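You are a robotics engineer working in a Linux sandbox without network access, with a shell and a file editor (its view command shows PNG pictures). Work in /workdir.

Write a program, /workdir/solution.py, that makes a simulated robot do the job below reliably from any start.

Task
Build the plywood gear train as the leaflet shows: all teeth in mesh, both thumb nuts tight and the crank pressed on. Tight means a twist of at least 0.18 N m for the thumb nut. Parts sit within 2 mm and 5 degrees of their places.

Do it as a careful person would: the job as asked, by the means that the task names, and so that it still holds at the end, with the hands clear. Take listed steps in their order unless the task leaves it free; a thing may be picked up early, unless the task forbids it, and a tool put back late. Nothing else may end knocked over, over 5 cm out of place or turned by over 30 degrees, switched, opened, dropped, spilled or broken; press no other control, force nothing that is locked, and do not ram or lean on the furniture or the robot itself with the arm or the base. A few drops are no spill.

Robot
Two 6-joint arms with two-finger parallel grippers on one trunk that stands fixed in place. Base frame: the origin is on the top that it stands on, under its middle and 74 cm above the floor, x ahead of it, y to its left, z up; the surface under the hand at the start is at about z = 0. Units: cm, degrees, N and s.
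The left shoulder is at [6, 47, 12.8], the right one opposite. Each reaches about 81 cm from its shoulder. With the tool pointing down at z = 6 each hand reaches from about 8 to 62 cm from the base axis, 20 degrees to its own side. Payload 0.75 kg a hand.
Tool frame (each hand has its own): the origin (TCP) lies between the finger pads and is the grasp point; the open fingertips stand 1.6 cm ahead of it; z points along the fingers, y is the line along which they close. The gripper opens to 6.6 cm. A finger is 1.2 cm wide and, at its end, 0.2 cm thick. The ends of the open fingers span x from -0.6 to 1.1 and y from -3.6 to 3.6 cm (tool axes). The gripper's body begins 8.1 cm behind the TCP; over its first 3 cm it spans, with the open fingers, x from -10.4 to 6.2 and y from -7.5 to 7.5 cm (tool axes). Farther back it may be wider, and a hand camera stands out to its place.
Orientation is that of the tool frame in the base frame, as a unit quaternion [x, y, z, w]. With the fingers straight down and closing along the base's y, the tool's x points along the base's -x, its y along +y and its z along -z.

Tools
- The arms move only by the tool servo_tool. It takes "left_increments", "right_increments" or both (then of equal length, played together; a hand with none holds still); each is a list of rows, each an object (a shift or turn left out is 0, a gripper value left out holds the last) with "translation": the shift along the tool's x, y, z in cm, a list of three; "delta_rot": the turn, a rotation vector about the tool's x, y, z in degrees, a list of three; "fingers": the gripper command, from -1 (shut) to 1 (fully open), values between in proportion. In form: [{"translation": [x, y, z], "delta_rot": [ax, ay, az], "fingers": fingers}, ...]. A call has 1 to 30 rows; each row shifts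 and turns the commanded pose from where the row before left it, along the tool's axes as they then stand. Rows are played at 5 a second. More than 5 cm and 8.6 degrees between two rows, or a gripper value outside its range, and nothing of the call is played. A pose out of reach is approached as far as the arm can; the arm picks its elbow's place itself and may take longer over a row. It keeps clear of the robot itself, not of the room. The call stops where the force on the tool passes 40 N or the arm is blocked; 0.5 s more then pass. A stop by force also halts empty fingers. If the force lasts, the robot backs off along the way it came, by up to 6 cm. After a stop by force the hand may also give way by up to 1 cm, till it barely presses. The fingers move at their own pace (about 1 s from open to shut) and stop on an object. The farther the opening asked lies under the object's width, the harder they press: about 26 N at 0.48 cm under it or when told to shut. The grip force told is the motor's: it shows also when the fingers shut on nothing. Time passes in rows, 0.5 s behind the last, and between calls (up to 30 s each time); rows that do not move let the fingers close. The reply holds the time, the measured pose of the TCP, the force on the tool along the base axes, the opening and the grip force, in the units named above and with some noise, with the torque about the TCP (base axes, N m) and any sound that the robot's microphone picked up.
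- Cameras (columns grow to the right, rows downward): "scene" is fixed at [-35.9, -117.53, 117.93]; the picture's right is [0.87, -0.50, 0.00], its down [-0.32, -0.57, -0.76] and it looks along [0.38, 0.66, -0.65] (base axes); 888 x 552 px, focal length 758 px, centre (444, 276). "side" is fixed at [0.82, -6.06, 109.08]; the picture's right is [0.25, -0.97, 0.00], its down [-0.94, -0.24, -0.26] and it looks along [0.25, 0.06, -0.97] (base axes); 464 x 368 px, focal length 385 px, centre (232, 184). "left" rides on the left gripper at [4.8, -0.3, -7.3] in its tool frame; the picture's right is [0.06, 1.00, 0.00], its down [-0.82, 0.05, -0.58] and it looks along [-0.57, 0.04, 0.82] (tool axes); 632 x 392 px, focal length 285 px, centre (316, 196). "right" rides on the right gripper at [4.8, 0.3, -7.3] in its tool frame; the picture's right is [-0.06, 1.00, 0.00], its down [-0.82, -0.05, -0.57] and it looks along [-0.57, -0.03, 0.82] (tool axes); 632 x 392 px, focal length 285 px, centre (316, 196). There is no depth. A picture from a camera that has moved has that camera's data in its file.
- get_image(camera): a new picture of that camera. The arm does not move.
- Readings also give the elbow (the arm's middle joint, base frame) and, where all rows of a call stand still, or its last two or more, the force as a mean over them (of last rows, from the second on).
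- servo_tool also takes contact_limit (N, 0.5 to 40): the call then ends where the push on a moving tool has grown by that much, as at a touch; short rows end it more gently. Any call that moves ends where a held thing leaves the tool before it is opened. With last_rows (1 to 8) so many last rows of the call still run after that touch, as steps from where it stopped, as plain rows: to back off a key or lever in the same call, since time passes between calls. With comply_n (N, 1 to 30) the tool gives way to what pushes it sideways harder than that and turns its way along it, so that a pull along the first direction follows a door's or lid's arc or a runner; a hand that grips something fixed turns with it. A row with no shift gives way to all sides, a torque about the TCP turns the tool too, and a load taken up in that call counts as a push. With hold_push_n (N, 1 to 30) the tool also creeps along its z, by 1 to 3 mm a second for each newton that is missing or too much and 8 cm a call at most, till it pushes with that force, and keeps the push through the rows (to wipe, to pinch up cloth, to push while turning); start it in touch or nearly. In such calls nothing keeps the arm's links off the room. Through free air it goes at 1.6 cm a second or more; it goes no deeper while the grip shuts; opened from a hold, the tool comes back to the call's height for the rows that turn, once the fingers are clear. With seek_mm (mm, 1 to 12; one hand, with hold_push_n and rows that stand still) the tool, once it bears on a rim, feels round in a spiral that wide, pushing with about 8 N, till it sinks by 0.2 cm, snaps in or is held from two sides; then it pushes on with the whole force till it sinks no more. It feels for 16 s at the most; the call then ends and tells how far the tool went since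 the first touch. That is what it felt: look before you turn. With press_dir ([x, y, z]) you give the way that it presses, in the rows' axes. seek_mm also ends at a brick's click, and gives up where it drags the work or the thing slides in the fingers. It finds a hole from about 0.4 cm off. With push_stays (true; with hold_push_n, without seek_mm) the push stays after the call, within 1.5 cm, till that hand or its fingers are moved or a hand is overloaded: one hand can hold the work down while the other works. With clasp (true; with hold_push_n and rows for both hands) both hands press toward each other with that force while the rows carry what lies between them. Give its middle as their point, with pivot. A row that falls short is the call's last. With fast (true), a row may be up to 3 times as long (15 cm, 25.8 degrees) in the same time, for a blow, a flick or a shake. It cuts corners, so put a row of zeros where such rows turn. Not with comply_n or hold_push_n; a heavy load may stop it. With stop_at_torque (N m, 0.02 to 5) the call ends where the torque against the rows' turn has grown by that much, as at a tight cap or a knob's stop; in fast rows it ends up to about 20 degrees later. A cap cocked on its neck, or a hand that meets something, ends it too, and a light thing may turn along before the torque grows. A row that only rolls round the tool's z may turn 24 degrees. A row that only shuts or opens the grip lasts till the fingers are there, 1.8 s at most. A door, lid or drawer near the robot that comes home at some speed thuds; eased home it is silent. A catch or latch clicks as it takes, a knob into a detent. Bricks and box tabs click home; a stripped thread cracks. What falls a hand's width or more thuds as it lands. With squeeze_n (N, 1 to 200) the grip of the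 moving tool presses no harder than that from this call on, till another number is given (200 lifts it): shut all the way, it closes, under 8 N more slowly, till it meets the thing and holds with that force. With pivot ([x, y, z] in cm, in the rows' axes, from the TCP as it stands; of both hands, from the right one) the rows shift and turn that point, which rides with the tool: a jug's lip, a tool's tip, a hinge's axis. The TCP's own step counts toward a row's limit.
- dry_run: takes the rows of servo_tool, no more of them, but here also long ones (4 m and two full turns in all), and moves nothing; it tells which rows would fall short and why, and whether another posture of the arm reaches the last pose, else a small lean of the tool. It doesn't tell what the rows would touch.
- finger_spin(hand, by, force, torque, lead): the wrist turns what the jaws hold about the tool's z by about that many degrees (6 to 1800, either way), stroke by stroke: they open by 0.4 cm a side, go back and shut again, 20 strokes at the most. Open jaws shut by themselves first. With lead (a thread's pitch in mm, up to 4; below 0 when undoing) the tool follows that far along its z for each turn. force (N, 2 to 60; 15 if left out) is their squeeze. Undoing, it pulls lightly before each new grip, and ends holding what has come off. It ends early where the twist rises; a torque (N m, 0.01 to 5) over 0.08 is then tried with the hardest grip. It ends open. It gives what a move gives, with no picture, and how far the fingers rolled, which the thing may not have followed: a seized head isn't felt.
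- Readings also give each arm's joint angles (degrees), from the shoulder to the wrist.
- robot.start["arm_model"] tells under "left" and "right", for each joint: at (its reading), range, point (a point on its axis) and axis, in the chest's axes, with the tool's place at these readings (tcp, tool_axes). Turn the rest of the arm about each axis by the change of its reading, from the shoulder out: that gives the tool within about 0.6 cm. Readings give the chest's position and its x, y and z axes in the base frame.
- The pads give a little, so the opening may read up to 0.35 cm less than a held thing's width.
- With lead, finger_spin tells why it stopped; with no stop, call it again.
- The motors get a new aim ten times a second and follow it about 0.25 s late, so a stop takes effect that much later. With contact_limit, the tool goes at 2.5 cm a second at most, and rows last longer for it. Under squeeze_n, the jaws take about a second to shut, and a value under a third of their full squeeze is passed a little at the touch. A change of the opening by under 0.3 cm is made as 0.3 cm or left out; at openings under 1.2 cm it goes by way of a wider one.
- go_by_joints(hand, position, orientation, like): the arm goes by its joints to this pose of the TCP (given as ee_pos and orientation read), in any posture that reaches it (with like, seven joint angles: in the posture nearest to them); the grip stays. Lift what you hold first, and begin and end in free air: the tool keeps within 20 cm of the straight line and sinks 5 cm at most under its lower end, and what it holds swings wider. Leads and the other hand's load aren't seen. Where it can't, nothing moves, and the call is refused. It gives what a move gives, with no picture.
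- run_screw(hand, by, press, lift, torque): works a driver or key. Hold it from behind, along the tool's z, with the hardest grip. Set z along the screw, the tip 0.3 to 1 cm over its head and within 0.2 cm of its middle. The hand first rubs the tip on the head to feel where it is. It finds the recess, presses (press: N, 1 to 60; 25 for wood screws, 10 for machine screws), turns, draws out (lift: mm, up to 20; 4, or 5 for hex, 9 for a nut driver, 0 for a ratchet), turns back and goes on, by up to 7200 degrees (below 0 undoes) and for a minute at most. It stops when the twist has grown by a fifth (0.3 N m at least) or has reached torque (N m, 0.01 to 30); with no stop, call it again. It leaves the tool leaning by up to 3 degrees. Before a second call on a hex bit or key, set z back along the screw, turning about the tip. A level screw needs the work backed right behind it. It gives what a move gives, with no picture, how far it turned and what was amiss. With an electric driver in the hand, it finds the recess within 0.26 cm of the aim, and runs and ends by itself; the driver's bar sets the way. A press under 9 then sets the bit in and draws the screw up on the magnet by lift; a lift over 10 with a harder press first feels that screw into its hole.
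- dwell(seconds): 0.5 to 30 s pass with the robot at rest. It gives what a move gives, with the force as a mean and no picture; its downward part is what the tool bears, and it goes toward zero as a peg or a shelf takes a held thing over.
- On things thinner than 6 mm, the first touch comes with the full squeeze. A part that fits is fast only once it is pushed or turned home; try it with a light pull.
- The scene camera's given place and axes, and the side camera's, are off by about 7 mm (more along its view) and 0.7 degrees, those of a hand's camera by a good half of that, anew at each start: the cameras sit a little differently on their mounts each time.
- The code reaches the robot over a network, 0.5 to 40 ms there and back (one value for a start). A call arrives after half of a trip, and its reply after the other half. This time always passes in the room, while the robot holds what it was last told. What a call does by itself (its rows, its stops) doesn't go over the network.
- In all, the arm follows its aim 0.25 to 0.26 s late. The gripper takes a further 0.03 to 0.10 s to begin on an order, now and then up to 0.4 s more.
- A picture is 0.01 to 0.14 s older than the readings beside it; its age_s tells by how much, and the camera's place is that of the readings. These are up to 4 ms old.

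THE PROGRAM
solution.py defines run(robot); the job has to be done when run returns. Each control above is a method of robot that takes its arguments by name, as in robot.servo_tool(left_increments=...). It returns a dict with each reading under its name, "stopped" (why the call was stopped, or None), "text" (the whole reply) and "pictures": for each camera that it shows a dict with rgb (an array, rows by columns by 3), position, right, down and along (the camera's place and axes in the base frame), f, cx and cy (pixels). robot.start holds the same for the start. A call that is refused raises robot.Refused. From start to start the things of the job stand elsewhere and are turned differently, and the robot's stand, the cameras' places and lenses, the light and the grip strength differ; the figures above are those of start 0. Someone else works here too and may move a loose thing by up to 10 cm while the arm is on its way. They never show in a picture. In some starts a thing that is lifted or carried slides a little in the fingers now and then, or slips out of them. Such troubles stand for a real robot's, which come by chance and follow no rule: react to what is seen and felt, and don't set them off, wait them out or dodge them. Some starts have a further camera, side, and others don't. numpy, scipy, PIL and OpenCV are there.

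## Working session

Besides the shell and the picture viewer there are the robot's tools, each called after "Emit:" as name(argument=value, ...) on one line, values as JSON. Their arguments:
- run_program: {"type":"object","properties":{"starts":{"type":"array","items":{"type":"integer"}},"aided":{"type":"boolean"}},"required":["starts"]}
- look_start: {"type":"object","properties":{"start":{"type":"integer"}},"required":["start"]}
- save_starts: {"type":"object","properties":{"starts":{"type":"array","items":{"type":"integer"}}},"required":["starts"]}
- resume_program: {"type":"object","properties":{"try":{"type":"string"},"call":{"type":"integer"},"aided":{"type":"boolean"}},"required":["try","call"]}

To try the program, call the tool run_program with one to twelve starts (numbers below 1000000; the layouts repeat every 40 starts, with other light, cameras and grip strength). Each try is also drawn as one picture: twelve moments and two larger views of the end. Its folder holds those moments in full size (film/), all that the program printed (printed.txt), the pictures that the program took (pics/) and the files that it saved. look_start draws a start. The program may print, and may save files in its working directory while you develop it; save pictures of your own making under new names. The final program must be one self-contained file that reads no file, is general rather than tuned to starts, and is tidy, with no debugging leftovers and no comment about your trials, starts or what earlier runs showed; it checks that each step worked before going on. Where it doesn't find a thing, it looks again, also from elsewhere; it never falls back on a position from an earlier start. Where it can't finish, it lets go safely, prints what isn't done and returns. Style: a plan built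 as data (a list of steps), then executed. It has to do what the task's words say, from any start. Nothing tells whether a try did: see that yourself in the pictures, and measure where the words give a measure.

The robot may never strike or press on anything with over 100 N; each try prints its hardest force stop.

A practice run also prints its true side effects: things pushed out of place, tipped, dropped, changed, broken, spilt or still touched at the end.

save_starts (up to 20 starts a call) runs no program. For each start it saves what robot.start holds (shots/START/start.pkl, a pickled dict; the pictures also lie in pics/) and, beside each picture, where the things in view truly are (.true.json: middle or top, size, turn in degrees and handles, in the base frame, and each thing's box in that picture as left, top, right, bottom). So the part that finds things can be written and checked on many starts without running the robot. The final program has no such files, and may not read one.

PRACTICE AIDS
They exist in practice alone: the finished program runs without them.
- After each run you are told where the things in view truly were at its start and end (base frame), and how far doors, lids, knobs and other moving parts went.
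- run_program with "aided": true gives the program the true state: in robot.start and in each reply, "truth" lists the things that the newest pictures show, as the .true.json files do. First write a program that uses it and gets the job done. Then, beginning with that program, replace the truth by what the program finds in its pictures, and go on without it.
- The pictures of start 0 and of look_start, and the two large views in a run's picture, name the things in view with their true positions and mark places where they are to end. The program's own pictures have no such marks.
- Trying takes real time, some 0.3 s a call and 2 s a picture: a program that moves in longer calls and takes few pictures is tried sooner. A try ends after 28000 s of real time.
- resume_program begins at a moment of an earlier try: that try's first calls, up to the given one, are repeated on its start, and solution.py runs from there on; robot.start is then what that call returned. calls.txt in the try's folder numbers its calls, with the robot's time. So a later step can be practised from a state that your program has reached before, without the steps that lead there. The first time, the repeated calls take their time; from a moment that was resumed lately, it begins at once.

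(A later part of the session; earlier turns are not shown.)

```bash
cd /workdir; ls; wc -l src/*.py
```

```text
dev
pics
runs
shots
solution.py
src
src_bak_018
src_bak_023
src_bak_027
src_bak_028
src_bak_030
start0
tmp
    14 src/build.py
    65 src/hooks.py
   130 src/p0_geometry.py
   353 src/p1_vision.py
   207 src/p2_kit.py
   321 src/p3_arm.py
   233 src/p4_bench.py
   188 src/p5_ways.py
   467 src/p6_job.py
    13 src/p9_survey_test.py
    37 src/x_ab.py
     2 src/x_crank.py
    24 src/x_drop.py
    27 src/x_dry.py
     1 src/x_end.py
    13 src/x_jit.py
     1 src/x_nut.py
     1 src/x_plan.py
    23 src/x_scr.py
    13 src/x_stair.py
  2133 total
```

```bash
cd /workdir; cat src/build.py src/hooks.py src/p0_geometry.py src/p1_vision.py
```

```text
import sys,re
args=sys.argv[1:]; final='final' in args
files=[a for a in args if a.endswith('.py')]
import glob,os
os.chdir('/workdir/src')
base=sorted(f for f in glob.glob('p[0-8]_*.py'))
out=[]
for f in base+files+([] if final else ['hooks.py']):
    t=open(f).read()
    t=re.sub(r'^from p\d_\w+ import \*\n\n?','',t,flags=re.M)
    if final: t=''.join(l for l in t.splitlines(True) if '# DEV' not in l)
    out.append(t.strip('\n'))
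open('/workdir/solution.py','w').write('\n\n\n'.join(out)+'\n')
print(sum(t.count('\n') for t in out),'lines')
# DEV hooks
import pickle as _pickle, time as _time, traceback as _tb
_plain_run = run
class _Logged:
    def __init__(s, robot):
        s.r, s.start, s.Refused, s.log = robot, robot.start, robot.Refused, [('start', {}, _strip(robot.start))]
        s.t, s.ov, s.lines = 0, {}, []
    def __getattr__(s, name):
        def call(**kw):
            try: reply = getattr(s.r, name)(**kw)
            except s.r.Refused as e:
                s.log.append((name, kw, {'refused': str(e)})); LOG('REFUSED', name, e); raise
            s.log.append((name, kw, _strip(reply))); s.t = reply.get('time_s', s.t)
            odd = {k: v for k, v in reply.items() if not k.startswith(('left', 'right', 'chest', 'text', 'pict', 'stopp', 'time', 'truth', 'taken', 'stops so', 'the '))}
            odd.pop('taken', 0); odd.pop('stops so far', 0)
            if odd: LOG('HEARD', odd)
            if 'out of reach' in reply['text']: LOG('REACH', reply['text'].split('out of reach')[1][38:130])
            if reply.get('stopped'): LOG('STOPPED', name, reply['stopped'])
            return reply
        return call
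def _strip(reply):
    return {k: ({c: {a: b for a, b in p.items() if a != 'rgb'} for c, p in v.items()} if k == 'pictures' else v) for k, v in reply.items()}
def _log(*a):
    _ROBOT.lines.append(f'[{len(_ROBOT.log) - 1} {_ROBOT.t:.0f}s] ' + ' '.join(str(x) for x in a))
def _mark(tag, view, fit, kind):
    if tag not in ('sight', 'plate0') and hasattr(fit, 'debug'):
        _ROBOT.ov.setdefault(len(_ROBOT.log) - 1, []).append((tag, np.float32(fit.debug[0]), fit.debug[1]))
def run(robot):
    global _ROBOT
    np.set_printoptions(precision=2, suppress=True, linewidth=200)
    _ROBOT = _Logged(robot); LOGS[:] = [_log]; HOOK[:] = [_mark]
    try: _plain_run(_ROBOT)
    except Exception: LOG(_tb.format_exc()); print(_tb.format_exc()[-400:])
    finally:
        print(sum('TROUBLE' in l for l in _ROBOT.lines), 'troubles')
        LOG('END cpu', round(_time.process_time()))
        _pickle.dump(_ROBOT.log, open('log.pkl', 'wb')); _pickle.dump(_ROBOT.ov, open('ov.pkl', 'wb'))
        open('dbg.txt', 'w').write('\n'.join(_ROBOT.lines) + '\n')
_states = {}
def _dump(job, label):
    P = lambda p: (p.kind.name, p.pose, p.trust)
    b = job.bench
    _states[len(_ROBOT.log) - 1 + _BASE[0]] = _pickle.dumps(dict(label=label, stirred=[k.name for k in b.stirred], plate=b.plate, leaflet=b.leaflet, rest=b.rest, loose=[P(p) for p in b.loose], noted=[P(p) for p in b.noted if p not in b.loose], mounted=[P(p) for p in b.mounted],
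        out=[a.side for a in job.out], arms=[dict(mis=dict(a.misreading.__dict__), mount=a.mount, white=a.white, aim=a.aim, hold=a.hold, held=a.held and P(a.held)) for a in job.arms]))
    _pickle.dump(_states, open('states.pkl', 'wb')); LOG('STATE', len(_ROBOT.log) - 1 + _BASE[0], label)
_BASE = [0]
def _wrap(name):
    plain = getattr(Job, name)
    def method(job, *a):
        if job.bench.plate is not None: _dump(job, f'{name} {a[-1]}')
        return plain(job, *a)
    setattr(Job, name, method)
for _n in ('mount', 'place', 'tighten', 'press'):
    if hasattr(Job, _n): _wrap(_n)
def resumed(robot, folder, call):
    s = _pickle.loads(_pickle.load(open(f'/workdir/runs/{folder}/states.pkl', 'rb'))[call]); _BASE[0] = call
    robot.start = {**robot.dwell(seconds=0.5), 'pictures': _pickle.load(open('/workdir/shots/0/start.pkl', 'rb'))['pictures']}
    job = Job(robot); b = job.bench; P = lambda p: Part(KINDS[p[0]], *p[1:])
    b.plate, b.leaflet, b.rest, b.loose, b.mounted = s['plate'], s['leaflet'], s['rest'], [P(p) for p in s['loose']], [P(p) for p in s['mounted']]
    b.noted = b.loose + [P(p) for p in s.get('noted', [])]
    b.stirred = {KINDS[n] for n in s.get('stirred', [])}
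    job.out = [a for a in job.arms if a.side in s['out']]
    for a, d in zip(job.arms, s['arms']):
        a.misreading.__dict__.update(d['mis']); a.mount, a.white, a.aim, a.hold, a.held = d['mount'], d['white'], d['aim'], d['hold'], d['held'] and P(d['held'])
    return job
"""Builds the plywood gear train as its leaflet shows. Units: cm, degrees, N.

The hand cameras find the plate and the parts by fitting their outlines. The same fits tell how far each
hand truly lies from its reading. Each step of PLAN takes one part, puts it on its peg and is checked by eye.
"""
import copy
from contextlib import suppress
from dataclasses import dataclass, replace
from functools import cached_property
from itertools import product

import cv2
import numpy as np
from scipy.linalg import block_diag
from scipy.spatial.transform import Rotation

cv2.setNumThreads(1)


class Trouble(Exception):
    """Something did not work as it should have."""


# ---------------------------------------------------------------- geometry

X, Y, Z = np.eye(3)
DOWN = np.diag([-1.0, 1.0, -1.0])


def rot(vector):
    """Rotation matrix of a rotation vector in radians."""
    return cv2.Rodrigues(np.asarray(vector, float))[0]


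def rotvec(matrix):
    """Rotation vector of a rotation matrix, in radians."""
    return Rotation.from_matrix(matrix).as_rotvec()


def turn(axis, degrees):
    return rot(np.asarray(axis) * np.radians(degrees))


def frame(place=(0, 0, 0), axes=None):
    pose = np.eye(4)
    pose[:3, 3] = place
    if axes is not None:
        pose[:3, :3] = axes
    return pose


def spun(pose, degrees):
    return pose @ frame(axes=turn(Z, degrees))


def shifted(pose, shift):
    return frame(pose[:3, 3] + shift, pose[:3, :3])


def stance(pose):
    """1 if the z axis of a pose points up, -1 if it points down, 0 if it lies on its side."""
    return int(np.round(0.71 * pose[2, 2]))


def levelled(pose):
    """The nearest pose whose z axis is exactly vertical or horizontal."""
    axis = pose[:3, 2]
    level = stance(pose) * Z if stance(pose) else unit(axis * (1, 1, 0))
    return frame(pose[:3, 3], turn(unit(cross(axis, level)), angle_between(axis, level)) @ pose[:3, :3])


def inv(pose):
    return np.linalg.inv(pose)


def carry(pose, points):
    return np.asarray(points, float) @ pose[:3, :3].T + pose[:3, 3]


def length(vector):
    return float(np.linalg.norm(vector))


def unit(vectors):
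    vectors = np.asarray(vectors, float)
    return vectors / (np.linalg.norm(vectors, axis=-1, keepdims=True) + 1e-12)


def cross(a, b):
    return a[..., [1, 2, 0]] * b[..., [2, 0, 1]] - a[..., [2, 0, 1]] * b[..., [1, 2, 0]]


def wrap(angle, period=360.0):
    return (angle + period / 2) % period - period / 2


def heading(vector):
    return np.degrees(np.arctan2(vector[1], vector[0]))


def angle_between(a, b):
    return np.degrees(np.arccos(np.clip(a @ b, -1, 1)))


def radial(angles):
    return np.stack([np.cos(angles), np.sin(angles), np.zeros_like(angles)], -1)


def difference(pose, other):
    """Shift and rotation vector that lead from other to pose."""
    return np.r_[pose[:3, 3] - other[:3, 3], rotvec(pose[:3, :3] @ other[:3, :3].T)]


def nudged(pose, step):
    return frame(pose[:3, 3] + step[:3], rot(step[3:6]) @ pose[:3, :3])


def apart(pose, other):
    """Distance and angle between two poses."""
    step = difference(pose, other)
    return length(step[:3]), np.degrees(length(step[3:]))


def attitude(yaw, tilt=0.0):
    """Axes of a tool that points down; with tilt its fingers point forward, away from its camera."""
    return turn(Z, yaw) @ turn(Y, -tilt) @ DOWN
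HOOK = []  # DEV
def DEBUG(*a): [h(*a) for h in HOOK]  # DEV
LOGS = []  # DEV
def LOG(*a): [h(*a) for h in LOGS]  # DEV
from p0_geometry import *

# ---------------------------------------------------------------- solids

# Ranges of hue (degrees), saturation and value, with the table top as white and value 1.
COLOURS = {
    "plate": ((36, 75), (0.11, 0.36), (0.65, 9)),
    "wood": ((28, 40), (0.36, 0.60), (0.55, 9)),
    "knob": ((26, 44), (0.22, 0.56), (0.55, 9)),
    "bridge": ((30, 46), (0.28, 0.52), (0.95, 9)),
    "burnt": ((15, 38), (0.42, 1.1), (0.08, 0.80)),
    "brown": ((15, 30), (0.48, 0.72), (0.30, 1.6)),
    "orange": ((17, 32), (0.60, 1.1), (0.45, 9)),
    "yellow": ((38, 58), (0.52, 1.1), (0.40, 9)),
    "brass": ((37, 68), (0.44, 1.1), (0.35, 9)),
    "green": ((75, 135), (0.28, 1.1), (0.25, 9)),
    "blue": ((195, 235), (0.35, 1.1), (0.25, 9)),
    "red": ((-12, 12), (0.45, 1.1), (0.35, 9)),
    "black": ((-999, 999), (-1, 0.40), (-1, 0.52)),
    "table": ((-999, 999), (-1, 0.14), (0.45, 1.5)),
    "paper": ((-999, 999), (-1, 0.12), (1.3, 9)),
}
GLOSSY = ("yellow", "brass")  # colours that are washed out where they catch the light
# Edges that are told by contrast alone: the inner side is the brighter one, or either is.
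BRIGHTER, EITHER = "brighter", "either"
EDGE_TYPES = list(COLOURS) + [BRIGHTER, EITHER]


def likeness(hsv, colour):
    """How well white-balanced HSV values suit a colour, from 0 to 1."""
    hue = np.where(hsv[..., 0] > 300, hsv[..., 0] - 360, hsv[..., 0])
    result = 1.0
    for values, (low, high), soft in zip((hue, hsv[..., 1], hsv[..., 2]), COLOURS[colour], (6, 0.1, 0.2)):
        result = result * np.clip(np.minimum(values - low, high - values) / soft + 0.7, 0, 1)
    return result


def slab(values, target, low, high):
    """The stretch of the lines from values to target that lies between low and high."""
    ends = (np.array([[low], [high]]) - values) / (target - values + 1e-9)
    return np.maximum(ends.min(0), 0.0), np.minimum(ends.max(0), 1.0)


def bore_edge(middle, radius):
    out = radial(np.linspace(0, 2 * np.pi, 28, endpoint=False))
    return middle + radius * out, cross(Z, out), -out, EITHER


class Solid:
    """A piece of a body. For hiding and touching it counts as an upright cylinder, or as its box if it has one.

    Its method edges(eye) yields points, tangents, outward directions and the type of each edge seen from eye."""

    pose, box, radius, span = np.eye(4), None, 0.0, (0.0, 0.0)

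    def hides(self, points, eye, margin):
        start, stop = slab(points[:, 2], eye[2], self.span[0] + 0.03, self.span[1] - 0.03)
        if self.box is None:
            ray = (eye - points)[:, :2]
            nearest = np.clip(-np.sum(points[:, :2] * ray, 1) / (np.sum(ray * ray, 1) + 1e-9), start, stop)
            gap = np.linalg.norm(points[:, :2] + nearest[:, None] * ray, axis=1)
            return (start < stop) & (gap < self.radius + margin)
        for k in (0, 1):
            first, last = slab(points[:, k], eye[k], self.box[0, k] - margin, self.box[1, k] + margin)
            start, stop = np.maximum(start, first), np.minimum(stop, last)
        return start < stop

    def room(self, points):
        """How clear of the solid the points are. A hand keeps its height well, so room above counts fourfold."""
        if self.box is None:
            beside = np.hypot(points[:, 0], points[:, 1]) - self.radius
        else:
            beside = np.maximum(self.box[0] - points[:, :2], points[:, :2] - self.box[1]).max(1)
        return np.maximum(beside, np.maximum(4 * (points[:, 2] - self.span[1]), self.span[0] - points[:, 2]))


class Lathe(Solid):
    """A convex turned solid; its profile lists (radius, height) from the bottom up."""

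    def __init__(self, profile, colour, at=(0, 0), bore=0.0, top=None):
        self.profile, self.colour, self.bore, self.top = np.array(profile, float), colour, bore, top
        self.pose = frame((*at, 0))
        self.radius = self.profile[:, 0].max()
        self.span = self.profile[0, 1], self.profile[-1, 1]
        self.points = self.radius * radial(np.radians(np.arange(0, 360, 30)))

    def edges(self, eye):
        rise = np.diff(self.profile, axis=0)
        normals = np.vstack([[0, -1], unit(np.c_[rise[:, 1], -rise[:, 0]]), [0, 1]])
        for i, (radius, height) in enumerate(self.profile):
            out = radial(np.linspace(0, 2 * np.pi, int(16 + 24 * radius), endpoint=False))
            points, along = radius * out + height * Z, cross(Z, out)
            below, above = (n[0] * out + n[1] * Z for n in normals[i:i + 2])
            sees_below, sees_above = (np.sum(n * (eye - points), 1) > 0 for n in (below, above))
            rim = sees_below != sees_above
            yield points[rim], along[rim], (below + above)[rim], self.colour
            if self.top and i == len(rise):
                crease = sees_below & sees_above
                yield points[crease], along[crease], out[crease], self.top
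        distance, bearing = np.hypot(*eye[:2]) + 1e-9, np.arctan2(eye[1], eye[0])
        for (radius, height), (wider, higher), (n_out, n_up) in zip(self.profile, rise, normals[1:]):
            cosine = (radius - n_up * (eye[2] - height) / n_out) / distance
            if abs(cosine) < 1:
                count = max(1, int(higher / 0.16))
                share = ((np.arange(count) + 0.5) / count)[:, None]
                for out in radial(bearing + np.arccos(cosine) * np.array([-1, 1])):
                    along = np.tile(wider * out + higher * Z, (count, 1))
                    yield radius * out + height * Z + share * along, along, np.tile(out, (count, 1)), self.colour
        if self.bore and not self.span[0] < eye[2] < self.span[1]:
            yield bore_edge((0, 0, self.span[int(eye[2] > self.span[1])]), self.bore)


class Prism(Solid):
    """A flat solid; its outline runs anticlockwise and its bores are (x, y, radius)."""

    def __init__(self, outline, span, colour, side, bores=(), spacing=0.3, crease=None, rounding=0.0):
        outline = np.c_[np.array(outline, float), np.zeros(len(outline))]
        self.span, self.colour, self.side, self.bores = span, colour, side, bores
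        self.crease, self.rounding = crease, rounding
        self.radius = np.linalg.norm(outline, axis=1).max()
        if not 0.9 < np.ptp(outline[:, 0]) / np.ptp(outline[:, 1]) < 1.1:
            self.box = np.array([outline.min(0)[:2], outline.max(0)[:2]])
        points, along = [], []
        for a, b in zip(outline, np.roll(outline, -1, axis=0)):
            count = max(1, int(length(b - a) / spacing))
            points += [a + (b - a) * (k + 0.5) / count for k in range(count)]
            along += [unit(b - a)] * count
        self.points, self.along = np.array(points), np.array(along)
        self.out = cross(self.along, Z)

    def edges(self, eye):
        front = np.sum(self.out * (eye - self.points), 1) > 0
        for height, face in zip(self.span, (-Z, Z)):
            seen = (eye[2] - height) * face[2] > 0
            points, along, out = (values[front != seen] for values in (self.points + height * Z, self.along, self.out))
            if self.rounding:
                normal = unit(cross(along, eye - points))
                normal *= np.sign(np.sum(normal * (out + face), 1))[:, None]
                points = points + self.rounding * (normal - out - face)
            yield points, along, out + face, self.colour if seen else self.side
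            if seen:
                yield self.points[front] + height * Z, self.along[front], self.out[front], self.crease
                yield from (bore_edge((x, y, height), radius) for x, y, radius in self.bores)


class Lines(Solid):
    """Bare edges, each given as (start, end, outward direction, number of points)."""

    def __init__(self, lines, colour):
        self.lines, self.colour = lines, colour

    def edges(self, eye):
        for start, end, out, count in self.lines:
            points = np.linspace(start, end, count + 2)[1:-1]
            yield points, np.tile(end - start, (count, 1)), np.tile(out, (count, 1)), self.colour


def placed(body, pose):
    return [(solid, pose @ solid.pose) for solid in body]


def hidden(points, eye, solids, margin):
    """For each placed solid, which of the points it hides from the eye."""
    backs = [inv(pose) for _, pose in solids]
    return np.array([solid.hides(carry(back, points), carry(back, eye), margin)
                     for (solid, _), back in zip(solids, backs)], bool).reshape(len(solids), len(points))


# ---------------------------------------------------------------- pictures

def balanced(rgb, white):
    """A white-balanced picture. Channels that are overexposed are made up as they are on pale wood."""
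    red, green, blue = cv2.split(rgb.astype(np.float32) / np.float32(white))
    lost = np.clip((rgb.astype(np.float32) - 245) / 8, 0, 1)
    green += lost[..., 1] * np.maximum(1.19 * blue - green, 0) * (blue < green)
    red += lost[..., 0] * np.maximum(1.08 * green - red, 0)
    return cv2.GaussianBlur(cv2.merge([red, green, blue]), (0, 0), 0.6)


class View:
    """A white-balanced picture. Its pose places the camera in the frame that the fits use."""

    def __init__(self, picture, white, pose):
        self.rgb, self.ceiling = balanced(picture["rgb"], white), 255 / white[1]
        self.f, self.centre = picture["f"], np.array([picture["cx"], picture["cy"]]) - 0.5
        self.pose = pose
        self.clear = np.zeros(self.rgb.shape[:2], np.uint8)
        self.clear[2:-2, 2:-2] = 1

    @property
    def eye(self):
        return self.pose[:3, 3]

    def seen_from(self, pose):
        other = copy.copy(self)
        other.pose = pose
        return other

    def pixels(self, points):
        local = carry(inv(self.pose), points)
        return self.centre + self.f * local[..., :2] / np.maximum(local[..., 2:], 0.2)

    def on_level(self, pixel, height):
        ray = self.pose[:3, :3] @ np.r_[(pixel - self.centre) / self.f, 1]
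        return self.eye + ray * (height - self.eye[2]) / min(ray[2], -0.05)

    def cover(self, points):
        """Leaves out the part of the picture that the hull of the points takes up."""
        hull = cv2.convexHull(np.round(self.pixels(points)).astype(np.int32))
        cv2.fillConvexPoly(self.clear, hull, 0)
        cv2.polylines(self.clear, [hull], True, 0, 2)

    def shows(self, pixels):
        spots = np.clip(np.round(pixels).astype(int), 0, np.array(self.clear.shape[::-1]) - 1)
        return self.clear[spots[..., 1], spots[..., 0]] > 0

    def colours(self, pixels):
        pixels = np.float32(pixels)
        return cv2.remap(self.rgb, pixels[..., 0], pixels[..., 1], cv2.INTER_LINEAR, borderMode=cv2.BORDER_REPLICATE)

    def glare(self, rgb, colour):
        """How far values are so overexposed that they could stand for a colour, from 0 to 1."""
        return np.clip(15 * rgb[..., 1] / self.ceiling - 13.4, 0, 1) * (colour in GLOSSY)

    def vote(self, points, colour):
        """For a grid of points: up to 0.6 where it has the colour, down to -0.4 where not, 0 where unseen."""
        pixels = self.pixels(points)
        rgb = self.colours(pixels)
        like = np.maximum(likeness(cv2.cvtColor(rgb, cv2.COLOR_RGB2HSV), colour), self.glare(rgb, colour))
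        return (like - 0.4) * self.shows(pixels)

    def blobs(self, colour):
        """Middle pixel and area of each patch of a colour, without and with the glare that adjoins it."""
        like, found = likeness(cv2.cvtColor(self.rgb, cv2.COLOR_RGB2HSV), colour), {}
        for values in (like, np.maximum(like, self.glare(self.rgb, colour))):
            mask = cv2.morphologyEx(np.uint8(values > 0.5), cv2.MORPH_CLOSE, np.ones((3, 3), np.uint8)) & self.clear
            mask = cv2.morphologyEx(mask, cv2.MORPH_OPEN, np.ones((2, 2), np.uint8))
            _, _, stats, middles = cv2.connectedComponentsWithStats(mask)
            found.update((tuple(middle), area) for middle, area in zip(middles[1:], stats[1:, 4]) if area > 12)
        return [(np.array(middle) - 0.5, area) for middle, area in found.items()]

    def edge_strength(self, pixels, normals, types, reach):
        """Along each normal: how much each offset looks like an edge of its type, and where that edge is."""
        offsets = np.arange(-reach - 3, reach + 4)
        spots = pixels[:, None] + offsets[None, :, None] * normals[:, None]
        rgb = self.colours(spots)
        hsv, light = cv2.cvtColor(rgb, cv2.COLOR_RGB2HSV), rgb.mean(2)
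        slope = np.linalg.norm(rgb[:, 2:] - rgb[:, :-2], axis=2)
        before, peak, after = slope[:, 1:-3], slope[:, 2:-2], slope[:, 3:-1]
        inner, outer = slice(1, -5), slice(5, -1)
        suits = np.ones_like(peak)
        for index in np.unique(types):
            rows, name = types == index, EDGE_TYPES[index]
            if name in COLOURS:
                like = likeness(hsv[rows], name)
                inside = np.max([like[:, inner], like[:, :-6], self.glare(rgb[rows, :-6], name)], axis=0)
                suits[rows] = inside * (1 - 0.75 * np.minimum(like[:, outer], like[:, 6:]))
            elif name == BRIGHTER:
                suits[rows] = np.clip(4 * (light[rows, inner] / (light[rows, outer] + 0.02) - 1.03), 0, 1)
        contrast = peak / (light[:, 3:-3] + 0.25)
        clear = self.shows(spots)
        strength = suits * contrast / (contrast + 0.15) * (contrast > 0.04) * (clear[:, inner] & clear[:, outer])
        strength *= (peak >= before) & (peak > after) & (peak >= 0.8 * np.maximum(slope[:, :-4], slope[:, 4:]))
        shift = np.clip(0.5 * (after - before) / (2 * peak - before - after + 1e-6), -0.5, 0.5)
        return strength, offsets[3:-3] + shift

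    def outline(self, solids, blockers):
        """The visible edge points of placed solids, their outward normals and types, and whose they are."""
        chunks = [np.zeros((0, 11))]
        for owner, (solid, pose) in enumerate(solids):
            for points, along, out, name in solid.edges(carry(inv(pose), self.eye)):
                if name is None:
                    continue
                tags = np.tile([EDGE_TYPES.index(name), owner], (len(points), 1))
                chunks.append(np.hstack([carry(pose, points), along @ pose[:3, :3].T, out @ pose[:3, :3].T, tags]))
        table = np.vstack(chunks)
        table = table[self.shows(self.pixels(table[:, :3]))]
        starts = table[:, :3] + 0.12 * unit(self.eye - table[:, :3])
        others = table[:, 10] != np.arange(len(solids))[:, None]
        behind = np.vstack([hidden(starts, self.eye, solids, 0.05) & others, hidden(starts, self.eye, blockers, 0.15)])
        table = table[~behind.any(0)]
        normals = unit(cross(table[:, 3:6], table[:, :3] - self.eye))
        normals *= np.sign(np.sum(normals * table[:, 6:9], 1))[:, None]
        return table[:, :3], normals, table[:, 9].astype(int), table[:, 10].astype(int)


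class Fit:
    """Fits the pose of a model to the edges in a view.

    The model is a list of (body, pose in the model, spins): a body that spins may turn about its own z.
    slack is how far the guess may be off: three shifts in cm and three turns in degrees.
    support is the share of the visible outline that lies on edges, count the number of its points that do."""

    def __init__(self, view, model, guess, slack, reaches=(12, 6, 3), blockers=()):
        self.view, self.model, self.pose, self.blockers = view, model, guess, blockers
        self.spins, self.covariance = np.zeros(len(model)), np.eye(6)
        slack = np.r_[slack[:3], np.radians([*slack[3:], *(4 if spins else 0.001 for _, _, spins in model)])]
        for reach in reaches:
            self.improve(guess, slack, reach)

    @property
    def merit(self):
        return self.count * self.support

    def improve(self, guess, slack, reach):
        view = self.view
        poses = [spun(self.pose @ pose, np.degrees(spin)) for (_, pose, _), spin in zip(self.model, self.spins)]
        solids = [item for (body, _, _), pose in zip(self.model, poses) for item in placed(body, pose)]
        points, normals, types, owners = view.outline(solids, self.blockers)
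        self.support, self.count = 0.0, 0
        if len(points) < 8:
            return
        owners = np.array([k for k, (body, _, _) in enumerate(self.model) for _ in body])[owners]
        rows, across = np.arange(len(points)), (normals @ view.pose[:3, :3])[:, :2]
        scale = view.f / carry(inv(view.pose), points)[:, 2] / np.linalg.norm(across, axis=1)
        pixels, across = view.pixels(points), unit(across)
        strength, offsets = view.edge_strength(pixels, across, types, reach)
        jacobian, axes = np.zeros((len(points), len(slack))), np.array(poses)[owners]
        jacobian[:, :3], jacobian[:, 3:6] = normals, cross(points - self.pose[:3, 3], normals)
        jacobian[rows, 6 + owners] = np.sum(cross(axes[:, :3, 2], points - axes[:, :3, 3]) * normals, 1)
        jacobian *= scale[:, None]
        drift, step = np.r_[difference(self.pose, guess), self.spins], np.zeros(len(slack))
        for width in np.geomspace(0.7 * reach, max(0.18 * reach, 0.6), 6):
            votes = strength * np.exp(-0.5 * ((offsets - (jacobian @ step)[:, None]) / width) ** 2)
            best = votes.argmax(1)
            weighted = jacobian.T * votes[rows, best] / max(width, 1.0) ** 2
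            information = weighted @ jacobian + np.diag(slack ** -2.0)
            step = np.linalg.solve(information, weighted @ offsets[rows, best] - drift / slack ** 2)
        self.pose, self.spins = nudged(self.pose, step), self.spins + step[6:]
        self.covariance = np.linalg.inv(information)[:6, :6]
        hits = (strength[rows, best] > 0.12) & (np.abs(offsets[rows, best] - jacobian @ step) < 1.2)
        self.count, self.support = int(hits.sum()), float(hits.mean())
        self.debug = pixels + across * (jacobian @ step)[:, None], hits  # DEV


def fit_body(view, body, guess, slack, reaches=(12, 6, 3), blockers=()):
    return Fit(view, [(body, np.eye(4), False)], guess, slack, reaches, blockers)


def find_patch(views, colour, level, depth, width):
    """The level rectangle that best covers a colour and has none of it just before it, or None."""
    along, across = np.meshgrid(np.arange(0, 66, 0.5), np.arange(-55, 55, 0.5), indexing="ij")
    grid = np.stack([along, across, np.full_like(along, level)], -1)
    rows, columns = int(2 * depth), int(2 * width)
    kernel = np.vstack([-np.ones((6, columns)), np.ones((rows, columns)), np.zeros((6, columns))])
    best, found = 0.15 * rows * columns, None
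    for yaw in range(-21, 22, 3):
        points = grid @ turn(Z, yaw).T
        votes = np.float32(np.clip(sum(view.vote(points, colour) for view in views), -0.5, 1))
        scores = cv2.filter2D(votes, -1, kernel, borderType=cv2.BORDER_CONSTANT)
        if scores.max() > best:
            best, found = scores.max(), frame(points.reshape(-1, 3)[scores.argmax()], turn(Z, yaw))
    return found
```

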